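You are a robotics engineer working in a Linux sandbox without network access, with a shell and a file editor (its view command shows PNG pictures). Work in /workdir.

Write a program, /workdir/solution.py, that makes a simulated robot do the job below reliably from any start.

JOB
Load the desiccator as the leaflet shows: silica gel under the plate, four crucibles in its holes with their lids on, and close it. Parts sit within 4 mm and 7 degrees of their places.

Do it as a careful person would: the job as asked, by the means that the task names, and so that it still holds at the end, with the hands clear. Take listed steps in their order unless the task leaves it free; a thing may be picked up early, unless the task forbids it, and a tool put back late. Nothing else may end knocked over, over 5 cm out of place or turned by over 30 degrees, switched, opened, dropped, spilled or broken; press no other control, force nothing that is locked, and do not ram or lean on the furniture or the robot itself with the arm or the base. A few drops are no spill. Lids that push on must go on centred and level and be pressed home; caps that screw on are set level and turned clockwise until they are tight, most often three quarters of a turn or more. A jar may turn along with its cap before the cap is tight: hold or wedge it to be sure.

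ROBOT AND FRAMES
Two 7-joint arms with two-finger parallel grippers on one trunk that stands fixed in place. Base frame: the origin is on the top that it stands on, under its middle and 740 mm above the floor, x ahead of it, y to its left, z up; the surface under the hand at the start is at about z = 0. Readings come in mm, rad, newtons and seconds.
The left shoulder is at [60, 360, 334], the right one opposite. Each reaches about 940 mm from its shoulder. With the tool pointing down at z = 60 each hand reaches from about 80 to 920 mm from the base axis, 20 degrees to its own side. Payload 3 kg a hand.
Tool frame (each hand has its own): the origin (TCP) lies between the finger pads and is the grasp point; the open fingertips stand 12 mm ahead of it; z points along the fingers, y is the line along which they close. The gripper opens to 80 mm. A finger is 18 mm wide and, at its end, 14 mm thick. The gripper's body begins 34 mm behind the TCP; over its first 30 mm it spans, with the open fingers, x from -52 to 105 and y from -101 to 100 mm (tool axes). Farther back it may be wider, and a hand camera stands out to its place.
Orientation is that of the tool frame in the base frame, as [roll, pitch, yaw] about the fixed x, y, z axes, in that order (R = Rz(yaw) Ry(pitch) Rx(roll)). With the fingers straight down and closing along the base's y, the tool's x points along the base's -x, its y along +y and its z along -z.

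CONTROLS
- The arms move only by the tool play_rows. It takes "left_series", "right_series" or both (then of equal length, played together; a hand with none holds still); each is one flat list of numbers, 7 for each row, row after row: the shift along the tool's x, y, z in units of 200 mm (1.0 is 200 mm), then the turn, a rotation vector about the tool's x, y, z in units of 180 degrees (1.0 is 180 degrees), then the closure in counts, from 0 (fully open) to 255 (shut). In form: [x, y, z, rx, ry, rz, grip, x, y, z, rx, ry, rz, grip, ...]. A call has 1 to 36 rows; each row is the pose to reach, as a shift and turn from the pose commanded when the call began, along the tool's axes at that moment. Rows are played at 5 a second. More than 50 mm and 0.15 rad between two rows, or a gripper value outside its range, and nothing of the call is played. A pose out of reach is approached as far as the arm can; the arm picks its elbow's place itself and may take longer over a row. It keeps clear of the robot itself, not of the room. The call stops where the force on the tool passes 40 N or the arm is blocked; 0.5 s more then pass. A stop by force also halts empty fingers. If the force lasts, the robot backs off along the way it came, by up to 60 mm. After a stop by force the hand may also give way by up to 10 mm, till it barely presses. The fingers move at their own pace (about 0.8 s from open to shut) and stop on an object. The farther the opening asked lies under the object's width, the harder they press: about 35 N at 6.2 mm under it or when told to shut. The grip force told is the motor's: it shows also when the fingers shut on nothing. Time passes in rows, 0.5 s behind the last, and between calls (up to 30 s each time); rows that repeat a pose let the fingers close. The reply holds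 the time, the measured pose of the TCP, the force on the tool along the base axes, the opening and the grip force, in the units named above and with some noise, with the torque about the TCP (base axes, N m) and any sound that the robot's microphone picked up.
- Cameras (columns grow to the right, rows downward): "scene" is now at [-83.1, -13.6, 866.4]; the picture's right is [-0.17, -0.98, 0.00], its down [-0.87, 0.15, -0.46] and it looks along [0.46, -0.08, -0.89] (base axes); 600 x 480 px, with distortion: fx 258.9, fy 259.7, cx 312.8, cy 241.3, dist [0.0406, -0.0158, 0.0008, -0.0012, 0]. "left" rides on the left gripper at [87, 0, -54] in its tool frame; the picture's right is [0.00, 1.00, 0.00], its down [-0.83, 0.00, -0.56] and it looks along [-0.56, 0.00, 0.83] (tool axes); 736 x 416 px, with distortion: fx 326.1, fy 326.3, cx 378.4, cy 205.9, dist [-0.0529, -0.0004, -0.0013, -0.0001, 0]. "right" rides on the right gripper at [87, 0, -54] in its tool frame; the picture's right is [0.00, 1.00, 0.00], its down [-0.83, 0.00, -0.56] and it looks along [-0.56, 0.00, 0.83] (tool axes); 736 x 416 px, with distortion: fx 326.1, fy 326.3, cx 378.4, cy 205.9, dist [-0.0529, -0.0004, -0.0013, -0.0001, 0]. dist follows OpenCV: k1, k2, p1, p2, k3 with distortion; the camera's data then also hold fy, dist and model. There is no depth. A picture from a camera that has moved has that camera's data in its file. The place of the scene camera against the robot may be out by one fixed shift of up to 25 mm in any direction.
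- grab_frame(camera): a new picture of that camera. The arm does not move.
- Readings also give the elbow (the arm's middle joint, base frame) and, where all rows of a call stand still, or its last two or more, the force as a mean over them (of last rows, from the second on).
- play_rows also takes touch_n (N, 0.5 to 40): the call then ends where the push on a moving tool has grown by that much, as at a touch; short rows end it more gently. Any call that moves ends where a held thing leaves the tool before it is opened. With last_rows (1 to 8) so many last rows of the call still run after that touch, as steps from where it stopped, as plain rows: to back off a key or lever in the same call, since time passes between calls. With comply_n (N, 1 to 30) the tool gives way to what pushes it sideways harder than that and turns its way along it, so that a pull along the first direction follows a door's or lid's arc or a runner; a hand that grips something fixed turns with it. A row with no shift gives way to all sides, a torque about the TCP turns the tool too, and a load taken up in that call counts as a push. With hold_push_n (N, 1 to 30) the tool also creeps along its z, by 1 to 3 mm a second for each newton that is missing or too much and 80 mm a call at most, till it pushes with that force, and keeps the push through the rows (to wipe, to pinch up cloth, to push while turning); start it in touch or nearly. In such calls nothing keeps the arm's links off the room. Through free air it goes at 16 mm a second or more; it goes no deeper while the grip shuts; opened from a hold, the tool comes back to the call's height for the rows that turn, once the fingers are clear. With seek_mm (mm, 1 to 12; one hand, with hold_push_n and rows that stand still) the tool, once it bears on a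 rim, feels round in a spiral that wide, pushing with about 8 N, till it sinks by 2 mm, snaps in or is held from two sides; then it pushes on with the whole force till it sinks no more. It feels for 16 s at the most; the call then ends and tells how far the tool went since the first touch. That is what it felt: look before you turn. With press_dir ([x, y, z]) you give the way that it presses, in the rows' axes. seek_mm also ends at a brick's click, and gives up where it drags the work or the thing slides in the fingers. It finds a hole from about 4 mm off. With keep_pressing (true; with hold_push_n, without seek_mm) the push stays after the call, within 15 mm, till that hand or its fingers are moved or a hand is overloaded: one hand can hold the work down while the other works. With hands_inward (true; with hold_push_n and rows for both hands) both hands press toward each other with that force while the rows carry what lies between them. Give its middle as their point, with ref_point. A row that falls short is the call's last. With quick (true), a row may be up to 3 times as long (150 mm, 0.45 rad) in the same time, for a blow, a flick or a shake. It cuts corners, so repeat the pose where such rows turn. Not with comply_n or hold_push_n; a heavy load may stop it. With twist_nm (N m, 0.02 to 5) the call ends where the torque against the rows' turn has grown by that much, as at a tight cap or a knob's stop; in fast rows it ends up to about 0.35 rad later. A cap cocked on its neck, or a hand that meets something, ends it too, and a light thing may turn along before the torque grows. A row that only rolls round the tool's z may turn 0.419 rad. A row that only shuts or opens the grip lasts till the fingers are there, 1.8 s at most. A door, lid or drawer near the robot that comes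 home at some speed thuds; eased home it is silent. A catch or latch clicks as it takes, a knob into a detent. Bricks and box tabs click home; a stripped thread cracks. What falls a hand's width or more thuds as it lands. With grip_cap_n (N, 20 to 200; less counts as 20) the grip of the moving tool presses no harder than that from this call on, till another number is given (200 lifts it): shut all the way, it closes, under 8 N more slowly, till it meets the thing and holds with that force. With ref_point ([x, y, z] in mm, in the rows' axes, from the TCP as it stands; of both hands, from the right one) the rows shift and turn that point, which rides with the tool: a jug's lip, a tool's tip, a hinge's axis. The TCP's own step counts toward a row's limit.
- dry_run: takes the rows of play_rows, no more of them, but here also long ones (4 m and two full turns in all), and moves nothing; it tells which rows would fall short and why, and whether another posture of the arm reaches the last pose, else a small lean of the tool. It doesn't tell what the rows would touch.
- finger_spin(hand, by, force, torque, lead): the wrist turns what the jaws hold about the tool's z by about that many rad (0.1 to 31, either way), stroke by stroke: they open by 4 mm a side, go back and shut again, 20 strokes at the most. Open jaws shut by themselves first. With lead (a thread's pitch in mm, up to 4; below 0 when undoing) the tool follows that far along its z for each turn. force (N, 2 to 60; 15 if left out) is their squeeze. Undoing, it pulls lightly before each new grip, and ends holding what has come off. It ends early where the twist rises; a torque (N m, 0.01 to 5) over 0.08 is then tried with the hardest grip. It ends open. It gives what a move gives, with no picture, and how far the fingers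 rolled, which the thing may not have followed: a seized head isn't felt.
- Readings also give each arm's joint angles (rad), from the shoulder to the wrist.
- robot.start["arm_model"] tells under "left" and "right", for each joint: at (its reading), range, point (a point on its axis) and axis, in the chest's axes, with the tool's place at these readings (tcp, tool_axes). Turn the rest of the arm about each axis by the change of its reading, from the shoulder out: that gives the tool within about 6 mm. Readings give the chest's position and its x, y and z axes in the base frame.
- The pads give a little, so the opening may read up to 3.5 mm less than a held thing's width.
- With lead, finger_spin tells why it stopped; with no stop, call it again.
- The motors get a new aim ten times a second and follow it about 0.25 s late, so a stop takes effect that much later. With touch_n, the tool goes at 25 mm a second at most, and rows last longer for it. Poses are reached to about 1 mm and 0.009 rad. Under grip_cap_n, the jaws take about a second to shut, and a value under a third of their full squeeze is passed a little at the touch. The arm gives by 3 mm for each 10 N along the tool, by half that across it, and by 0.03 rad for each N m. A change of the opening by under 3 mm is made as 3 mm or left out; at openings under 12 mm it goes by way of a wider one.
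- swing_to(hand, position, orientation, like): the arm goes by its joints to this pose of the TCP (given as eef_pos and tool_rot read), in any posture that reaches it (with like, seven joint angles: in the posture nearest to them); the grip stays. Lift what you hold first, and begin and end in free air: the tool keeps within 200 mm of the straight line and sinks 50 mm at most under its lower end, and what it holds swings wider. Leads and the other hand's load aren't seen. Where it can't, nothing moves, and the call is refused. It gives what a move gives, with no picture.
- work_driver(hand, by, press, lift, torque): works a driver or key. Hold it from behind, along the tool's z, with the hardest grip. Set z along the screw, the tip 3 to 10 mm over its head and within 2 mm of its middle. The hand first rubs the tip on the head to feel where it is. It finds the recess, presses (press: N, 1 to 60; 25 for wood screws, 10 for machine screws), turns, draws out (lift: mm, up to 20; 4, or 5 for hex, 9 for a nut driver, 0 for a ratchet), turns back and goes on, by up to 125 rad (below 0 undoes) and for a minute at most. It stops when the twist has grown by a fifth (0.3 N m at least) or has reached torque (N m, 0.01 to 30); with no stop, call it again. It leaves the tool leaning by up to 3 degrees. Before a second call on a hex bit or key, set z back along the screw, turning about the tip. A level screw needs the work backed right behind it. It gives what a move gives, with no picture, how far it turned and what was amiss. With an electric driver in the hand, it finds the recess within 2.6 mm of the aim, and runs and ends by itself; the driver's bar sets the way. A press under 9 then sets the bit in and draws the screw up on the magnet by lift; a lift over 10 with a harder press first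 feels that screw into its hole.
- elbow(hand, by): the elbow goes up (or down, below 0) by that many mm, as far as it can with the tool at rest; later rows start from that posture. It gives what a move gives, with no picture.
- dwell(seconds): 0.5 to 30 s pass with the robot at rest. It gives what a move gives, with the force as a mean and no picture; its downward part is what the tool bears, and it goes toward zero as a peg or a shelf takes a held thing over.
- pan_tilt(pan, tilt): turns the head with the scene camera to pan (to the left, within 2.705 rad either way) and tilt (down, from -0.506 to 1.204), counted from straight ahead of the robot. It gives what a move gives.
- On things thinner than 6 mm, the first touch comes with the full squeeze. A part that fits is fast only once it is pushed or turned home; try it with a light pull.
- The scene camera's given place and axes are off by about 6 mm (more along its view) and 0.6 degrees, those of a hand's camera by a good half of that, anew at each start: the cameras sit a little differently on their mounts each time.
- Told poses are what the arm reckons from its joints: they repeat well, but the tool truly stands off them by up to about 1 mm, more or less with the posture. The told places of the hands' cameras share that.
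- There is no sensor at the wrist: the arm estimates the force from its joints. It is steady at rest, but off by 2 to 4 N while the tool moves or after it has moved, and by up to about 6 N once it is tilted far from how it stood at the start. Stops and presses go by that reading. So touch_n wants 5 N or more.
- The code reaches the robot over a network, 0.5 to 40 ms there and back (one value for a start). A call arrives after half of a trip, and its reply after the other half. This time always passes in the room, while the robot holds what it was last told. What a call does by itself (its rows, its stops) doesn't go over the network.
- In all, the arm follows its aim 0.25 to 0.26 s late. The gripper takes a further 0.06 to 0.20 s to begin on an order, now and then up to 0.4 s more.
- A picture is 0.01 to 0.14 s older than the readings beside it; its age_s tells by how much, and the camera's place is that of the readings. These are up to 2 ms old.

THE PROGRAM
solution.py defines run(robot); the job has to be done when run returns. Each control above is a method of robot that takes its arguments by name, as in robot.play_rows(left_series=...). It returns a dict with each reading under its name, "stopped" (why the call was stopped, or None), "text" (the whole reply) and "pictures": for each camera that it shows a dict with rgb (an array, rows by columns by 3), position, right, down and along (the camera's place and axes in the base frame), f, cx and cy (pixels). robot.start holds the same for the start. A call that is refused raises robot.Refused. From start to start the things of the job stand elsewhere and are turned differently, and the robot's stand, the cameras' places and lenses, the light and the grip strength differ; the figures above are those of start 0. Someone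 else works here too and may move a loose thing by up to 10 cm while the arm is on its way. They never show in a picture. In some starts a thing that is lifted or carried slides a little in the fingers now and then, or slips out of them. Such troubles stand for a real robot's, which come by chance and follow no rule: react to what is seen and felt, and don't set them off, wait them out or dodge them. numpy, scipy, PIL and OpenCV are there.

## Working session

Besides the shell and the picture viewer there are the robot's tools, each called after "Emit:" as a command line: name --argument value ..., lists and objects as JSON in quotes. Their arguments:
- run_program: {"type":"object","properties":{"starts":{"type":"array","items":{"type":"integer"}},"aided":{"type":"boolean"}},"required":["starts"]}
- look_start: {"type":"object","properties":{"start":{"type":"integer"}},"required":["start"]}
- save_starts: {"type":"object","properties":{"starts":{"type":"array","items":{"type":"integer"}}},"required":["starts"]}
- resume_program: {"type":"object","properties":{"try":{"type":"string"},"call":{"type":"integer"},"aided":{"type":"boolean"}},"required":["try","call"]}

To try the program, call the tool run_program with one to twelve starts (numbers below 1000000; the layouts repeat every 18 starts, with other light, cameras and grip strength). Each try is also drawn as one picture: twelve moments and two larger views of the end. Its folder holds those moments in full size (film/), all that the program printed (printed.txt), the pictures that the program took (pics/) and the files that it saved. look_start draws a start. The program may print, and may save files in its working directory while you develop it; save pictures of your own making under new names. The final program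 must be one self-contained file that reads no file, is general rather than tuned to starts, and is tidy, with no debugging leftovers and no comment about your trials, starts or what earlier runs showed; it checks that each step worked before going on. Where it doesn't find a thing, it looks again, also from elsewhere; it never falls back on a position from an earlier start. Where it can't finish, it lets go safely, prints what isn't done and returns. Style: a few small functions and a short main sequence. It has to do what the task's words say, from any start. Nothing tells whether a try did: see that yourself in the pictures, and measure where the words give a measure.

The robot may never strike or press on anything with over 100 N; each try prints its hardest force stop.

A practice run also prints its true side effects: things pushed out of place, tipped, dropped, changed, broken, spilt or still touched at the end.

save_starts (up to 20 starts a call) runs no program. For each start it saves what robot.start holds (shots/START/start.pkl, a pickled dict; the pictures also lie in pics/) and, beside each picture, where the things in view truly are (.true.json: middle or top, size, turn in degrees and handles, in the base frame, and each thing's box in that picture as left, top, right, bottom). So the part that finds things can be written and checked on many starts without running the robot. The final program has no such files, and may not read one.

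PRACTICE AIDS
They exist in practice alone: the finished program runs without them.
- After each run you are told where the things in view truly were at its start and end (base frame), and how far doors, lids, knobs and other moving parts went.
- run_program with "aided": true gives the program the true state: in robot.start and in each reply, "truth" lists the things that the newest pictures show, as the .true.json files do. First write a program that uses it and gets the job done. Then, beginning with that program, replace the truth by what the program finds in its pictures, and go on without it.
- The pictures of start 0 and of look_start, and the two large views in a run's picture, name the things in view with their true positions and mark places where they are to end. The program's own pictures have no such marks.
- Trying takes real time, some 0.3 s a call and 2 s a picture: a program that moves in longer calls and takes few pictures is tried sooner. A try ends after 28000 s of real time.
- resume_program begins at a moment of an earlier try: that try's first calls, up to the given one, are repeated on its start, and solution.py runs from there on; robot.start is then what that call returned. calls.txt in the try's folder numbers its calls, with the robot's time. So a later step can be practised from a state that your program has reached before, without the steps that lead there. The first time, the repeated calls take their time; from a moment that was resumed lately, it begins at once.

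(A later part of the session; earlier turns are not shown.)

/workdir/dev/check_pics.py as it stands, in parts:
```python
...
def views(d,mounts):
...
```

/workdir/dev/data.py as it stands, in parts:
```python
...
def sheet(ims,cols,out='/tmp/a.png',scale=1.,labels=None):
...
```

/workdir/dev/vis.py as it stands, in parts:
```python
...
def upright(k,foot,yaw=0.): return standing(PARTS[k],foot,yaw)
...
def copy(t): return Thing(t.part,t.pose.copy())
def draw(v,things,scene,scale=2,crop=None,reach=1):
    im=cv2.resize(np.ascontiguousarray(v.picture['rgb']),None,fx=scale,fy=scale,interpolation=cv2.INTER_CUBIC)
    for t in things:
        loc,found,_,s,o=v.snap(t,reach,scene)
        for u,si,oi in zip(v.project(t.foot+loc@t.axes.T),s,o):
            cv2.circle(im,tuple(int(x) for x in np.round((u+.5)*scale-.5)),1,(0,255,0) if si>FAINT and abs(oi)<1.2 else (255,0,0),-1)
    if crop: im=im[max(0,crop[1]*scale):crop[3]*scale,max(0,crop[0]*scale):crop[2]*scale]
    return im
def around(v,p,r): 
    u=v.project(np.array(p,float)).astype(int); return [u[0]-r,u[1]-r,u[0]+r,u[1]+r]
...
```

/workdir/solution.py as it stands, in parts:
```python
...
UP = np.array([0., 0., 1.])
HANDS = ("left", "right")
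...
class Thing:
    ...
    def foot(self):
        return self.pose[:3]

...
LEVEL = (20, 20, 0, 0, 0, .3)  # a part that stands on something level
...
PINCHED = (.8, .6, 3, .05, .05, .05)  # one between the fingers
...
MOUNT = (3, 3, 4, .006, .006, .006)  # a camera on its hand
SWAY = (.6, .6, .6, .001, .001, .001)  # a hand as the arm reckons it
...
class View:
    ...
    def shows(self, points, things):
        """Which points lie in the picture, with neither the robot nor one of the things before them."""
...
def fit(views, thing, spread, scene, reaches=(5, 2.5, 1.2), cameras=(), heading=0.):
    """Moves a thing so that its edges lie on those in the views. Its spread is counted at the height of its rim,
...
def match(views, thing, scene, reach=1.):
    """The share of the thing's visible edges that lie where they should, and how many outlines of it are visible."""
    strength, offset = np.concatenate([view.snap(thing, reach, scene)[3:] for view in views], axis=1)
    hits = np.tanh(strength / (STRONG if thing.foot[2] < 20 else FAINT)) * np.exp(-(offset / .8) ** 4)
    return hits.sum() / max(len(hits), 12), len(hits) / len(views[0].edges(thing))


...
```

```bash
cd /workdir && cp old/final_24of24.py solution.py && cat > /tmp/off.py <<'E'
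import sys; sys.argv=['x']; exec(open('/workdir/dev/check_pics.py').read().split('tins,loads')[0])
def setup(d):
    mounts={h:np.zeros(6) for h in HANDS}; V=views(d,mounts)
    bowl=upright('bowl',[*V[6].tcp[:2],0]); fit(V[6:7],bowl,LEVEL,[],(12,5,2)); C=V[6:12]
    fit(C,bowl,LEVEL,[],(12,5,2,1),[(m,MOUNT) for m in mounts.values()]+[(v.sway,SWAY) for v in C])
    return {int(v.file.split('_')[0]):v for v in V},bowl
ims=[]
for d,n,tr in (('047_start1012',151,(350,-130)),('048_start2010',103,(346,-177))):
    V,b=setup('/workdir/runs/'+d); v=V[n]
    for dz in (0,-3,-6):
        pl=upright('plate',v.tcp-(42+dz)*UP); g=copy(b); fit([v],g,LEVEL,[pl]); print(d,'dz',dz,g.foot,tr,np.round(match([v],g,[pl]),3))
    ims.append(draw(v,[g],[pl],1))
V,b=setup('/workdir/runs/048_start1022')
for n in sorted(V)[-22:]:
    v=V[n]
    if abs(v.tcp[2]-235)>5: continue
    g=upright('bowl',[370,-154,0]); c=upright('cover',[371,-153,92]); h=upright('cover',v.tcp-70*UP)
    fit([v],g,LEVEL,[]); fit([v],c,LEVEL,[],(5,3,1)); fit([v],h,PINCHED,[])
    print(n,v.tcp.round(1),'bowl',g.foot[:2],np.round(match([v],g,[]),2),'cover',c.foot[:2],np.round(match([v],c,[]),2),'held',h.foot,np.round(match([v],h,[]),2)[0])
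V,b=setup('/workdir/runs/047_start1010')
for n,v in V.items():
    if 168<n<210 and v.shows(np.array([[211,-77,20.]]),[])[0]: ims.append(cv2.resize(draw(v,[],[],1,around(v,[190,-77,10],100)),(368,368)))
sheet([cv2.resize(i,(int(i.shape[1]*250/i.shape[0]),250)) for i in ims[:9]],3)
E
python /tmp/off.py
```

```text
047_start1012 dz 0 [ 350.96 -130.72    0.  ] (350, -130) [0.94 0.12]
047_start1012 dz -3 [ 350.98 -130.69    0.  ] (350, -130) [1.   0.12]
047_start1012 dz -6 [ 350.98 -130.68    0.  ] (350, -130) [1.   0.12]
048_start2010 dz 0 [ 347.1  -176.81    0.  ] (346, -177) [0.98 0.14]
048_start2010 dz -3 [ 347.1  -176.81    0.  ] (346, -177) [0.98 0.14]
048_start2010 dz -6 [ 347.1  -176.82    0.  ] (346, -177) [0.94 0.15]
350 [ 371.4 -152.5  234.9] bowl [ 370.12 -153.01] [0.9  0.88] cover [ 367.28 -155.16] [0.07 0.87] held [ 371.68 -152.47  166.81] 0.15
351 [ 371.4 -152.6  234.9] bowl [ 370.17 -153.05] [0.9  0.88] cover [ 367.23 -155.5 ] [0.12 0.87] held [ 371.98 -152.75  165.43] 0.12
368 [ 371.3 -152.2  234.8] bowl [ 370.91 -153.48] [0.74 0.88] cover [ 373.85 -153.97] [0.05 0.87] held [ 371.97 -152.5   163.82] 0.49
376 [ 370.9 -153.1  235.3] bowl [ 371.47 -153.48] [0.63 0.87] cover [ 374.98 -153.62] [0.26 0.86] held [ 371.22 -153.08  164.46] 0.17
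379 [ 372.1 -152.7  234.9] bowl [ 371.25 -153.68] [0.54 0.86] cover [ 372.97 -153.2 ] [0.64 0.88] held [ 372.17 -152.85  163.7 ] 0.13
382 [ 370.7 -153.   235.1] bowl [ 370.83 -153.61] [0.62 0.88] cover [ 374.43 -153.82] [0.32 0.86] held [ 370.56 -153.28  164.43] 0.15
412 [ 372.  -153.   235.1] bowl [ 370.98 -153.49] [0.71 0.88] cover [ 372.43 -154.25] [0.04 0.87] held [ 371.3  -153.11  165.38] 0.67
419 [ 370.9 -152.7  235.8] bowl [ 371.26 -153.65] [0.64 0.88] cover [ 374.71 -153.86] [0.3  0.87] held [ 371.16 -152.75  163.86] 0.17
423 [ 372.7 -152.4  235.9] bowl [ 371.28 -153.35] [0.57 0.87] cover [ 372.95 -152.79] [0.68 0.88] held [ 372.32 -152.25  166.04] 0.11
426 [ 371.9 -152.3  234.9] bowl [ 371.31 -153.61] [0.63 0.88] cover [ 374.63 -153.68] [0.27 0.87] held [ 372.17 -152.44  163.65] 0.17
455 [ 371.2 -153.4  235.3] bowl [ 370.78 -153.68] [0.72 0.88] cover [ 372.41 -153.8 ] [0.07 0.87] held [ 372.04 -153.55  166.08] 0.67
462 [ 371.  -152.9  234.9] bowl [ 370.85 -153.6 ] [0.74 0.88] cover [ 370.76 -153.3 ] [0.52 0.88] held [ 370.99 -153.07  163.82] 0.14
```

View /tmp/a.png

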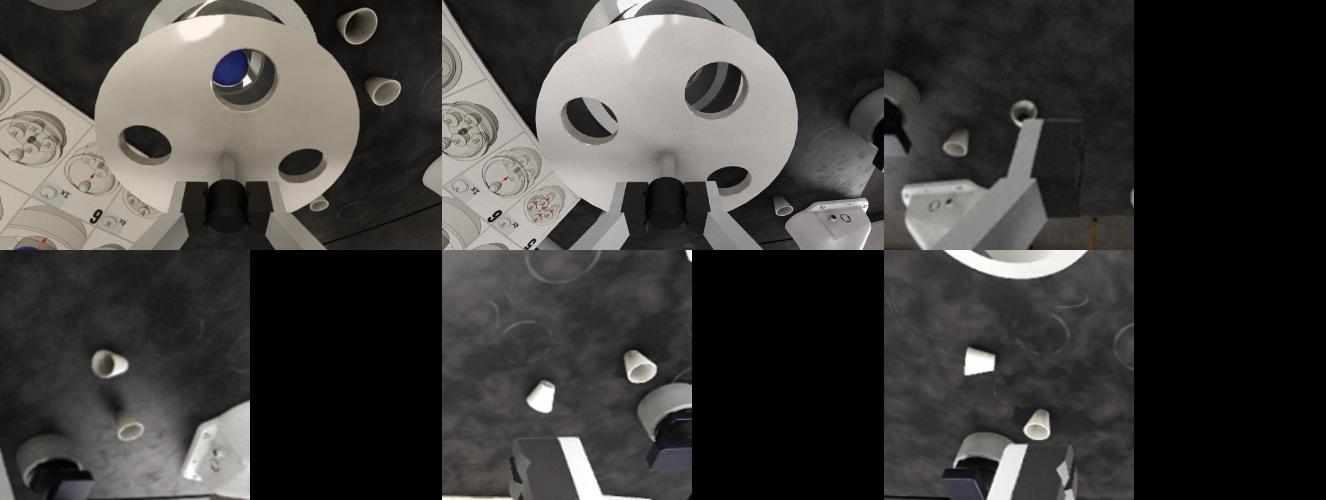

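```bash
cd /workdir && md5sum solution.py old/final_24of24.py && wc -l solution.py && grep -n "outlines" solution.py && cat dev/build.sh
```

```text
91eb0bdfe9dd4d059df8dd4ec2c025d7  solution.py
91eb0bdfe9dd4d059df8dd4ec2c025d7  old/final_24of24.py
1217 solution.py
429:    """The share of the thing's visible edges that lie where they should, and how many outlines of it are visible."""
442:    share, outlines = match(views, guess, scene, 1 if len(views) == 1 else 3)
444:    enough = share > part.sure and outlines > (.75 if part.fallen else .4) * min(len(views), 2)
464:        share, outlines = match(views, thing, scene, 12 if len(views) == 1 else 25)
465:        return (share - .6) * outlines
782:        share, outlines = match([view], guess, scene)
783:        if share < .45 or outlines < .12:
cd /workdir; if [ "$1" = final ]; then cat src/*.py > solution.py; else cat src/*.py dev/trace.py > solution.py; fi; python -c "import solution" && wc -l src/*.py | tail -1
```

```bash
cd /workdir && sed -n 1,420p solution.py
```

```text
"""Loads a desiccator: gel tin, plate, four crucibles, their lids, and the glass cover.

Lengths are in mm and angles in rad, in the base frame unless said otherwise.
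"""
from contextlib import suppress
from dataclasses import dataclass, replace
from itertools import product

import cv2
import numpy as np
from scipy.ndimage import map_coordinates, maximum_filter
from scipy.optimize import least_squares
from scipy.sparse.csgraph import dijkstra
from scipy.spatial.distance import cdist
from scipy.spatial.transform import Rotation

UP = np.array([0., 0., 1.])
HANDS = ("left", "right")


class Setback(Exception):
    """A part is not where it was thought to be, or no arm can make a move."""


class Jolt(Exception):
    """The desiccator has moved since the plate went in, so the tin under it may have slid."""


def turn(axis, angle):
    """Rotation matrices about a base axis ("y" or "z") for any array of angles."""
    c, s, o = np.cos(angle), np.sin(angle), np.zeros_like(angle)
    rows = [c, -s, o, s, c, o, o, o, o + 1] if axis == "z" else [c, o, s, o, o + 1, o, -s, o, c]
    return np.stack(rows, -1).reshape(np.shape(angle) + (3, 3))


def apart(a, b):
    """The level distance between two points."""
    return np.hypot(a[0] - b[0], a[1] - b[1])


# ---------------------------------------------------------------- the parts

def ring(radius, z, side=1, centre=(0, 0), count=48):
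    """Points and directions along a circular edge that is brighter inside (side 1) or outside (side -1)."""
    angle = np.linspace(0, 2 * np.pi, count, endpoint=False)
    out = np.c_[np.cos(angle), np.sin(angle), 0 * angle]
    return np.c_[radius * out + [*centre, z], side * np.cross(UP, out)]


def line(start, end, count):
    """Points and directions along a straight edge that is brighter on its left."""
    return np.c_[np.linspace(start, end, count), np.tile(np.subtract(end, start) / count, (count, 1))]


@dataclass(eq=False)
class Part:
    kind: str
    radius: float
    height: float
    edges: list  # what shows of it, the first being the one to search for; without any, its outline does
    discs: list = ()  # what it hides, as flat rings: outer radius, height, inner radius
    sure: float = .6  # the share of its edges that has to show
    width: float = 0.  # between the fingers
    play: float = 15.  # how much wider they open in the desiccator
    hold_z: float = 0.  # where the middle of the pads goes, above its foot
    floor_z: float = 2.  # the lowest that a fingertip may go
    seat_z: float = 0.  # height of its foot in the desiccator
    slack: float = 3.  # how far its rim may be off there
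    spare: float = 0.  # how far short of there it is let go, so that it does not drag the desiccator along
    yaws: tuple = (0.,)  # the ways of being turned that look different
    fallen: float = 0.  # by how much it has tipped over toward its x axis
    hull: np.ndarray = None  # points round a fallen part


def fallen(kind, degrees, width, profile, edges=()):
    """A part that lies tipped over. Its profile gives radii and heights, counted from where the fingers take it."""
    tip = turn("y", np.radians(degrees))
    hull = np.vstack([ring(*circle)[:, :3] for circle in profile]) @ tip.T
    lift = -hull[:, 2].min() * UP
    return Part(kind, np.hypot(*hull[:, :2].T).max(), np.ptp(hull[:, 2]),
                [np.c_[edge[:, :3] @ tip.T + lift, edge[:, 3:] @ tip.T] for edge in edges],
                sure=.55, width=width, hold_z=lift[2], fallen=np.radians(degrees), hull=hull + lift,
                yaws=np.radians(range(0, 360, 45 if degrees < 180 else 360)))


HOLES = 47. * np.array([(1, 0, 0), (0, 1, 0), (-1, 0, 0), (0, -1, 0)])
CARD_HALF, CARD_DEPTH, CARD_TOP = 210., 193., np.array([137., 265.])  # its top edge: how far back, how high
LEAFLET = Part("leaflet", 0, 0, [line((0, CARD_HALF, 0), (0, -CARD_HALF, 0), 40),
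                                 line((0, -CARD_HALF, 0), (68, -CARD_HALF, 132), 20),
                                 line((68, CARD_HALF, 132), (0, CARD_HALF, 0), 20)])
BOWL = Part("bowl", 93, 92, [np.r_[ring(93.7, 92, count=96), ring(76.3, 92, -1)]], [(95, 91.9, 75)], width=17.4)
COVER = Part("cover", 93, 75, [ring(93.7, 6, count=96), ring(17, 71)], [(18, 70.9, 0), (18, 60, 0)],
             width=33.7, hold_z=67, floor_z=57, seat_z=92, slack=2.5, spare=3)
PLATE = Part("plate", 74, 47, [ring(74, 6.5, count=96)] + [ring(14.6, 6.5, -1, hole[:2], 24) for hole in HOLES],
             [(75, 6.4, 0), (10, 32, 0), (10, 39, 0), (10, 47, 0)],
             width=17.6, hold_z=39, floor_z=20, seat_z=42, yaws=np.radians(range(0, 90, 10)))
TIN = Part("tin", 29, 24, [ring(29.2, 24), ring(27.3, 24, -1)], [(30, z, 0) for z in (0, 12, 23.9)],
           sure=.22, width=57, play=12, hold_z=23, floor_z=5, seat_z=6, slack=2.2)
CRUCIBLE = Part("crucible", 19.5, 37, [np.r_[ring(19.75, 37), ring(17.95, 37, -1)]],
                [(12, 1, 0), (17.5, 17, 0), (20.2, 36.9, 0)],
                sure=.4, width=38.6, play=5.5, hold_z=31.5, floor_z=10, seat_z=32, slack=1.4)  # a lean of 4 degrees
LID = Part("lid", 22, 24, [ring(22, 7.3)], [(23, 7.2, 0), (6, 16, 0), (6, 24, 0)],
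           sure=.7, width=10.9, hold_z=20.5, floor_z=11.5, seat_z=62.7, slack=2.1)
FALLEN = [[fallen("tin", 90, 57, [(29, -12), (29, 12)], [ring(29, -12)[16:33], ring(29, 12, -1)[16:33]]),
           fallen("tin", 180, 57, [(29, -12), (29, 12)], [ring(29, -12, -1)])],  # it only shines where it faces up
          [fallen("crucible", degrees, 37, [(10.5, -22), (19.75, 15)]) for degrees in (76, 180)],
          [fallen("lid", 138, 43, [(14, -7.3), (22, -3), (22, 0), (4.6, 16.7)])]]
STEPS = [TIN, PLATE] + 4 * [CRUCIBLE] + 4 * [LID] + [COVER]


@dataclass(eq=False)
class Thing:
    part: Part
    pose: np.ndarray  # the middle of its underside, its tilt as a turn about x and y, and its yaw

    @property
    def kind(self):
        return self.part.kind

    @property
    def foot(self):
        return self.pose[:3]

    @property
    def axes(self):
        return cv2.Rodrigues(self.pose[3:] * [1, 1, 0])[0] @ turn("z", self.pose[5])

    @property
    def tilt(self):
        return np.hypot(*self.pose[3:5])

    def moved(self, position, axes):
        """This thing, posed in a frame with that origin and those axes, as posed outside that frame."""
        axes, foot = axes @ self.axes, position + axes @ self.foot
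        heading = np.arctan2(axes[1, 2], axes[0, 2])
        tilt = np.arccos(axes[2, 2].clip(-1, 1)) * np.array([-np.sin(heading), np.cos(heading), 0])
        spin = cv2.Rodrigues(tilt)[0].T @ axes
        return Thing(self.part, np.r_[foot, tilt[:2], np.arctan2(spin[1, 0], spin[0, 0])])


def standing(part, foot, yaw=0.):
    return Thing(part, np.r_[foot, 0, 0, yaw].astype(float))


# ---------------------------------------------------------------- arm geometry

MIRROR = {"left": np.array([1., -1., 1.]), "right": np.ones(3)}  # the left arm mirrors the right one
SHOULDER = np.array([60., -360., 334.])
UPPER_ARM, FOREARM, WRIST = np.array([[82.5, 0, 316], [-82.5, 0, 384], [-88, 0, 207]])
JOINT_RANGE = np.array([[-2.862, -1.727, -2.862, .105, -2.862, -.575, -3.647],
                        [2.862, 1.727, 2.862, 3.036, 2.862, 2.4, 2.076]])
LINK_BALLS = [np.array(balls, float) for balls in (  # x, y, z, radius in the frame of each joint
    [(0, -15, -110, 58), (0, -45, -55, 58), (0, -72, 0, 58), (0, -20, 0, 58)],
    [(0, 25, 0, 58), (0, 72, 0, 58), (0, 45, 55, 58), (0, 15, 110, 58), (0, 0, 165, 58)],
    [(0, 0, 220, 58), (40, 25, 270, 58), (82, 54, 316, 58)],
    [(0, -54, 0, 58), (-40, -25, 48, 58), (-82, 0, 95, 58)],
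    [(0, 0, -235, 58), (0, 20, -185, 55), (0, 65, -130, 38), (0, 85, -70, 38), (0, 78, 0, 54)],
    [(0, 0, 0, 54), (-44, 0, -25, 50), (-88, 0, -36, 48), (-88, 0, 20, 48)],
    [(0, 0, -130, 46), (0, -62, -124, 28), (-36, 0, -76, 22), (92, 0, -62, 19), (55, 0, -80, 14)]
    + [(-43, y, -58, 13) for y in (-12, 12)]
    + [(0, y, -56, 23) for y in range(-81, 82, 27)] + [(0, y, -80, 32) for y in range(-72, 73, 48)])]
INNER, MIDDLE = 10, 17  # the balls before INNER are the shoulder's; those from MIDDLE on the wrist's and the hand's
FEET = np.array([(0, 0, 52, 80), (40, 0, 26, 110), (0, 0, 32, 110)]  # x, y, radius, top
                + [(x, s * 360, r, top) for s in (1, -1) for x, r, top in ((60, 62, 200), (0, 75, 110))])
KEEP_OUT = np.array([(60, s * 360, r, top) for s in (1, -1) for r, top in ((101, 140), (85, 160))])  # the robot's own
MAST = np.array([(-.23 * h, 0, 110 + h, 28) for h in range(0, 720, 40)])


def pointing(yaw, lean=0.):
    """Tool axes with the fingers down, the camera looking toward yaw and the fingers leaning that way."""
    return turn("z", float(yaw)) @ turn("y", np.pi - lean)


def frames(hand, q):
    """Origin and axes of each joint's frame for the postures q; the last one is the tool."""
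    mirror, origin, axes, out = MIRROR[hand], np.broadcast_to(SHOULDER, q.shape[:-1] + (3,)), np.eye(3), []
    for joint, link in enumerate([0 * UP, 0 * UP, UPPER_ARM, FOREARM, 0 * UP, WRIST, 0 * UP]):
        axes = axes @ turn("zy"[joint % 2], q[..., joint])
        out.append((origin * mirror, mirror[:, None] * axes * mirror))
        origin = origin + axes @ link
    return out


def postures(hand, position, axes, count=90):
    """The postures that give a tool pose, solved in closed form for a fan of last-joint angles."""
    mirror, q7 = MIRROR[hand], np.tile(np.linspace(*JOINT_RANGE[:, 6], count), 4)
    wrist_sign, shoulder_sign = np.repeat([[1, -1, 1, -1], [1, 1, -1, -1]], count, axis=1)
    sixth = (mirror[:, None] * axes * mirror) @ turn("z", -q7)
    reach = position * mirror - SHOULDER - sixth @ WRIST
    a, b = np.linalg.norm([UPPER_ARM, FOREARM], axis=1)
    with np.errstate(invalid="ignore"):
        q4 = np.arccos(UPPER_ARM @ FOREARM / (a * b)) + np.arccos(((reach ** 2).sum(1) - a * a - b * b) / (2 * a * b))
        v, u = turn("y", -q4) @ UPPER_ARM + FOREARM, np.einsum("nji,nj->ni", sixth, reach)
        q6 = np.arctan2(-u[:, 0], u[:, 2]) + wrist_sign * np.arccos(v[:, 2] / np.hypot(u[:, 0], u[:, 2]))
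    w = np.einsum("nij,nj->ni", turn("y", q6), u) * np.sign(v[:, :1])
    q5 = -np.arctan2(w[:, 1], w[:, 0])
    third = sixth @ turn("y", -q6) @ turn("z", -q5) @ turn("y", -q4)
    side = third * shoulder_sign[:, None, None]
    q = np.c_[np.arctan2(side[:, 1, 2], side[:, 0, 2]), shoulder_sign * np.arccos(third[:, 2, 2].clip(-1, 1)),
              np.arctan2(side[:, 2, 1], -side[:, 2, 0]), q4, q5, (q6 + 2) % (2 * np.pi) - 2, q7]
    return q[(joint_room(q) > .04) & (q[:, 5] > .12)]  # a wrist bent backward cannot be swung back under load


def joint_room(q):
    return np.minimum(q - JOINT_RANGE[0], JOINT_RANGE[1] - q).min(-1)


def arm_balls(hand, q, extra=()):
    """Centres and radii of the balls that fill the arm, and of extra ones that ride on the tool."""
    links = [balls * [*MIRROR[hand], 1] for balls in LINK_BALLS]
    links[-1] = np.vstack([links[-1], *extra])
    centres = [origin[..., None, :] + balls[:, :3] @ np.swapaxes(axes, -1, -2)
               for (origin, axes), balls in zip(frames(hand, q), links)]
    return np.concatenate(centres, -2), np.concatenate(links)[:, 3]


def finger_balls(opening):
    return np.array([(0, s * (opening / 2 + out), z, r) for s in (1, -1) for out, z, r in ((7, 2, 10), (14, -22, 13))])


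def post_gaps(points, posts):
    """Distance of each point from the nearest of some upright cylinders."""
    aside = cdist(points[:, :2], posts[:, :2]) - posts[:, 2]
    above = points[:, 2:] - posts[:, 3]
    return np.where((aside > 0) & (above > 0), np.hypot(aside, above), np.maximum(aside, above)).min(1)


def self_gaps(centres, radii, other_arm):
    """For each posture, the least distance of the arm from itself, the robot's fixed parts and the other arm."""
    points, shape = centres.reshape(-1, 3), centres.shape[:2]
    fixed = np.vstack([MAST, other_arm])
    gaps = (cdist(points, fixed[:, :3]) - fixed[:, 3]).min(1).reshape(shape) - radii
    feet = np.minimum(post_gaps(points, FEET).reshape(shape) - radii,
                      6 + 3 * (post_gaps(points, KEEP_OUT).reshape(shape) - radii))
    own = np.linalg.norm(centres[:, MIDDLE:, None] - centres[:, None, :INNER], axis=-1)
    own -= radii[MIDDLE:, None] + radii[:INNER]
    return np.minimum.reduce([gaps.min(1), feet[:, INNER:].min(1), own.min((1, 2))])


# ---------------------------------------------------------------- seeing

TOP_SCALE, TOP_HALF = 240., 380  # a picture redrawn as seen straight down: its focal length and half its width, in px
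FAINT, STRONG = .03, .1  # the contrast of an edge between white parts, and of one against the bench

# How far each number of a pose may be off.
LEVEL = (20, 20, 0, 0, 0, .3)  # a part that stands on something level
SHIFTED = (1, 1, 0, 0, 0, .05)  # one in its seat
LOOSE = (3, 3, 3, .1, .1, .05)  # one that may sit askew
PINCHED = (.8, .6, 3, .05, .05, .05)  # one between the fingers
SLID = (3, .6, 5, .05, .05, .05)  # one that has slid in them
MOUNT = (3, 3, 4, .006, .006, .006)  # a camera on its hand
SWAY = (.6, .6, .6, .001, .001, .001)  # a hand as the arm reckons it


def card_gaps(points, leaflet):
    """Distance of each point from the leaflet and from the shelf and wall behind it."""
    back, along, up = np.moveaxis((points - leaflet.foot) @ leaflet.axes, -1, 0)
    face = (up * CARD_TOP[0] - back * CARD_TOP[1]) / np.hypot(*CARD_TOP)
    tent = np.maximum.reduce([face, abs(along) - CARD_HALF, back - CARD_DEPTH, up - CARD_TOP[1]])
    return np.minimum.reduce([tent, np.maximum(CARD_DEPTH + 30 - back, up - 220), CARD_DEPTH + 130 - back])


def is_new(thing, others):
    return all(apart(thing.foot, other.foot) > max(thing.part.radius, other.part.radius)
               or abs(thing.foot[2] - other.foot[2]) > 4 for other in others)


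def sample(image, pixels):
    return map_coordinates(image, [pixels[..., 1], pixels[..., 0]], order=1, mode="nearest")


def slopes(image):
    return [cv2.Scharr(image, cv2.CV_32F, *order, scale=1 / 32) for order in ((1, 0), (0, 1))]


class View:
    """A picture of a hand camera. mount is the shift and turn by which the camera sits off its told place."""

    def __init__(self, picture, mount, balls):
        self.picture, self.mount, self.balls = picture, mount, balls
        self.told = Rotation.from_matrix(np.array([picture[k] for k in ("right", "down", "along")]).T).as_matrix()
        self.light = cv2.GaussianBlur((np.float32(picture["rgb"][..., 1:].max(2)) / 255) ** 2.2, (0, 0), .8)
        self.slopes, self.sway = slopes(self.light), np.zeros(6)

    @property
    def position(self):
        return self.picture["position"] + self.told @ (self.mount + self.sway)[:3]

    def project(self, points):
        """The pixels of points in the base frame; those behind or far beside the camera fall outside the picture."""
        p, axes = self.picture, self.told @ cv2.Rodrigues((self.mount + self.sway)[3:])[0]
        x, y, z = np.moveaxis((points - self.position) @ axes, -1, 0)
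        z = np.maximum(z, np.hypot(x, y) / 2)
        x, y, (k1, k2, p1, p2, k3) = x / z, y / z, p["dist"]
        r = x * x + y * y
        gain = 1 + r * (k1 + r * (k2 + r * k3)) + 2 * (p1 * y + p2 * x)
        return np.stack([p["f"] * (x * gain + p2 * r) + p["cx"], p["fy"] * (y * gain + p1 * r) + p["cy"]], -1)

    def shows(self, points, things):
        """Which points lie in the picture, with neither the robot nor one of the things before them."""
        eye, pixels = self.position, self.project(points)
        rays, balls = points - eye, self.balls[:, :3] - eye
        shown = ((pixels > 3) & (pixels < np.array(self.light.shape[::-1]) - 4)).all(1)
        shown &= -rays[:, 2] > .45 * np.hypot(*rays[:, :2].T)
        share = (balls @ rays.T / (rays ** 2).sum(1)).clip(0, 1)
        shown &= (np.linalg.norm(share[..., None] * rays - balls[:, None], axis=-1) > self.balls[:, 3:]).all(0)
        for thing in things:
            if thing.part is LEAFLET:
                shown &= card_gaps(eye + np.linspace(.2, 1, 30)[:, None, None] * rays, thing).min(0) > -2
            for outer, z, inner in thing.part.discs:
                centre = thing.foot + z * thing.axes[:, 2] - eye
                share = centre @ thing.axes[:, 2] / (rays @ thing.axes[:, 2])
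                off = np.linalg.norm(share[:, None] * rays - centre, axis=1)
                shown &= (off > outer) | (off < inner) | (share < 0) | (share > 1)
        return shown

    def edges(self, thing):
        """The part's edges, or else its outline as seen from here."""
        if thing.part.edges:
            return np.vstack(thing.part.edges)
        pixels = np.float32(self.project(thing.foot + thing.part.hull @ thing.axes.T))
        loop = cv2.convexHull(pixels, clockwise=True, returnPoints=False).ravel()
        corners = thing.part.hull[np.r_[loop, loop[0]]]
        run = np.r_[0, np.linalg.norm(np.diff(corners, axis=0), axis=1).cumsum()]
        points = np.column_stack([np.interp(np.linspace(0, run[-1], 49), run, column) for column in corners.T])
        return np.c_[(points[1:] + points[:-1]) / 2, np.diff(points, axis=0)]

    def snap(self, thing, reach, things):
        """Searches across the thing's edges. Gives the edge points that show, and for each
        the pixel at which it was found, the direction across it, its slope and how much of the reach it took."""
        edges, axes = self.edges(thing), thing.axes
        points = thing.foot + edges[:, :3] @ axes.T
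        shown = self.shows(points, {*things, thing})
        edges, points = edges[shown], points[shown]
        pixels = self.project(points)
        along = self.project(points + .1 * edges[:, 3:] @ axes.T) - pixels
        along /= np.linalg.norm(along, axis=1, keepdims=True)
        across = along[:, ::-1] * [1, -1]
        span = max(2., reach * self.picture["f"] / np.linalg.norm(thing.foot - self.position))
        steps = np.arange(-np.ceil(span) - 1, np.ceil(span) + 1.5, .5)
        slope = np.stack([sample(s, pixels + steps[:, None, None] * across) for s in self.slopes], -1)
        rise = (slope * across).sum(-1)
        level = sample(self.light, pixels + steps[:, None, None] * across)
        clean = (rise - abs((slope * along).sum(-1))) / (level + .004) ** .75
        before, here, after = rise[:-4], rise[2:-2], rise[4:]
        peak = (here >= rise[1:-3]) & (here >= rise[3:-1]) & (here > np.maximum(before, after))
        strength = np.where(peak, clean[2:-2], 0).clip(0)
        offset = steps[2:-2, None] + np.where(peak, (after - before) / (4 * here - 2 * before - 2 * after + 1e-9), 0)
        best = (np.tanh(strength / (3 * FAINT)) * np.exp(-(offset / span) ** 2)).argmax(0), np.arange(len(edges))
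        return edges[:, :3], pixels + offset[best][:, None] * across, across, strength[best], offset[best] / span

    def top(self):
        """The picture as a camera looking straight down would take it: x to the right, y downward."""
        x, y = np.meshgrid(*2 * [np.arange(-TOP_HALF, TOP_HALF) / TOP_SCALE])
        pixels = np.float32(self.project(self.position + np.dstack([x, y, -np.ones_like(x)])))
        image = 4 * (self.light + .004) ** .25
        return cv2.remap(image, pixels, None, cv2.INTER_LINEAR, borderMode=cv2.BORDER_REPLICATE)

    def from_top(self, pixels, z):
        """The feet of things whose points at that height lie at these pixels of the top picture."""
        xy = self.position[:2] + (pixels - TOP_HALF) * (self.position[2] - z) / TOP_SCALE
        return np.c_[xy, np.zeros(len(xy))]

    def guesses(self, part, things, z=0.):
        """Such parts as this picture may show standing at that height, the likeliest first."""
        edges = ring(19, (part.hold_z + part.height) / 2) if part.fallen else part.edges[0] + [0, 0, z, 0, 0, 0]
        cells = np.rint(edges[:, :2] * TOP_SCALE / (self.position[2] - edges[0, 2])).astype(int)
        half, votes = abs(cells).max(), 0
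        slope = slopes(cv2.GaussianBlur(self.top(), (0, 0), half / 2 if part.fallen else .7))  # fallen, it is a blob
        for rise, weights in zip(slope, (-edges[:, 4], edges[:, 3])):
            kernel = np.zeros((2 * half + 1, 2 * half + 1), np.float32)
            np.add.at(kernel, (cells[:, 1] + half, cells[:, 0] + half), weights / len(edges))
            votes = votes + cv2.filter2D(rise / np.sqrt(slope[0] ** 2 + slope[1] ** 2 + 4 * FAINT ** 2), -1, kernel)
        rows, columns = np.nonzero((votes == maximum_filter(votes, half)) & (votes > .2))
        feet = self.from_top(np.c_[columns, rows], edges[0, 2])[np.argsort(-votes[rows, columns])]
        room = np.min([post_gaps(feet, FEET)] + [card_gaps(feet, t) for t in things if t.part is LEAFLET], 0)
        feet = feet[self.shows(feet + edges[0, 2] * UP, things) & (room > .6 * part.radius)] + z * UP
        feet = [foot for foot in feet if is_new(standing(part, foot), things)]
        return [standing(part, foot, yaw) for foot in feet[:12] for yaw in part.yaws]

    def leaflet_guesses(self):
        """Leaflets that would have a bottom corner at an end of one of the long straight edges in this picture."""
        guesses = []
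        for ends in cv2.createLineSegmentDetector().detect(np.uint8(self.top() * 60))[0].reshape(-1, 2, 2):
            a, b = self.from_top(ends, 0)
            length = np.linalg.norm(b - a)
            if length > 80 and self.shows(np.array([a, b]) * .9 + np.array([b, a]) * .1, []).all():
                way = (b - a) / length
                guesses += [standing(LEAFLET, foot, np.arctan2(way[0], -way[1]) + flip)
                            for foot in (a + CARD_HALF * way, b - CARD_HALF * way) for flip in (0, np.pi)]
        return guesses

    def shows_gel(self, thing, things):
        """Whether the middle of the thing's open end shows, and is blue."""
        part = thing.part
        axis = thing.axes @ turn("y", part.fallen)[:, 2]
        point = thing.foot + (part.hold_z * UP + TIN.height / 2 * axis if part.fallen else part.height * axis)
        red, green, blue = cv2.getRectSubPix(np.uint8(self.picture["rgb"]), (5, 5), self.project(point)).mean((0, 1))
        faces_camera = (self.position - point) @ axis > 0
        return blue > 1.3 * max(red, green) and faces_camera and self.shows(point[None], things)[0]


def fit(views, thing, spread, scene, reaches=(5, 2.5, 1.2), cameras=(), heading=0.):
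    """Moves a thing so that its edges lie on those in the views. Its spread is counted at the height of its rim,
    along and across the heading. cameras adds further poses with their spreads."""
    unknowns = [(thing.pose, spread), *cameras]
    values, spreads = (np.concatenate(column) for column in zip(*unknowns))
    freedom = np.diag(spreads)[:, spreads > 0].astype(float)
    freedom[:6] = np.kron(np.eye(2), turn("z", heading)) @ freedom[:6]
    freedom[:3] += np.cross(views[0].edges(thing)[0, 2] * UP, freedom[3:6], axis=0)
    steps = np.zeros(freedom.shape[1])

    def misses(steps, marks):
        changed = (values + freedom @ steps).reshape(-1, 6)
        for (pose, _), value in zip(unknowns, changed):
            pose[:] = value
        axes = thing.axes
        return np.concatenate([steps] + [
            np.arcsinh(2 * ((view.project(thing.foot + local @ axes.T) - found) * across).sum(1))
            * np.tanh(strength / (2 * FAINT)) / 2 for view, local, found, across, strength, _ in marks if len(local)])
```

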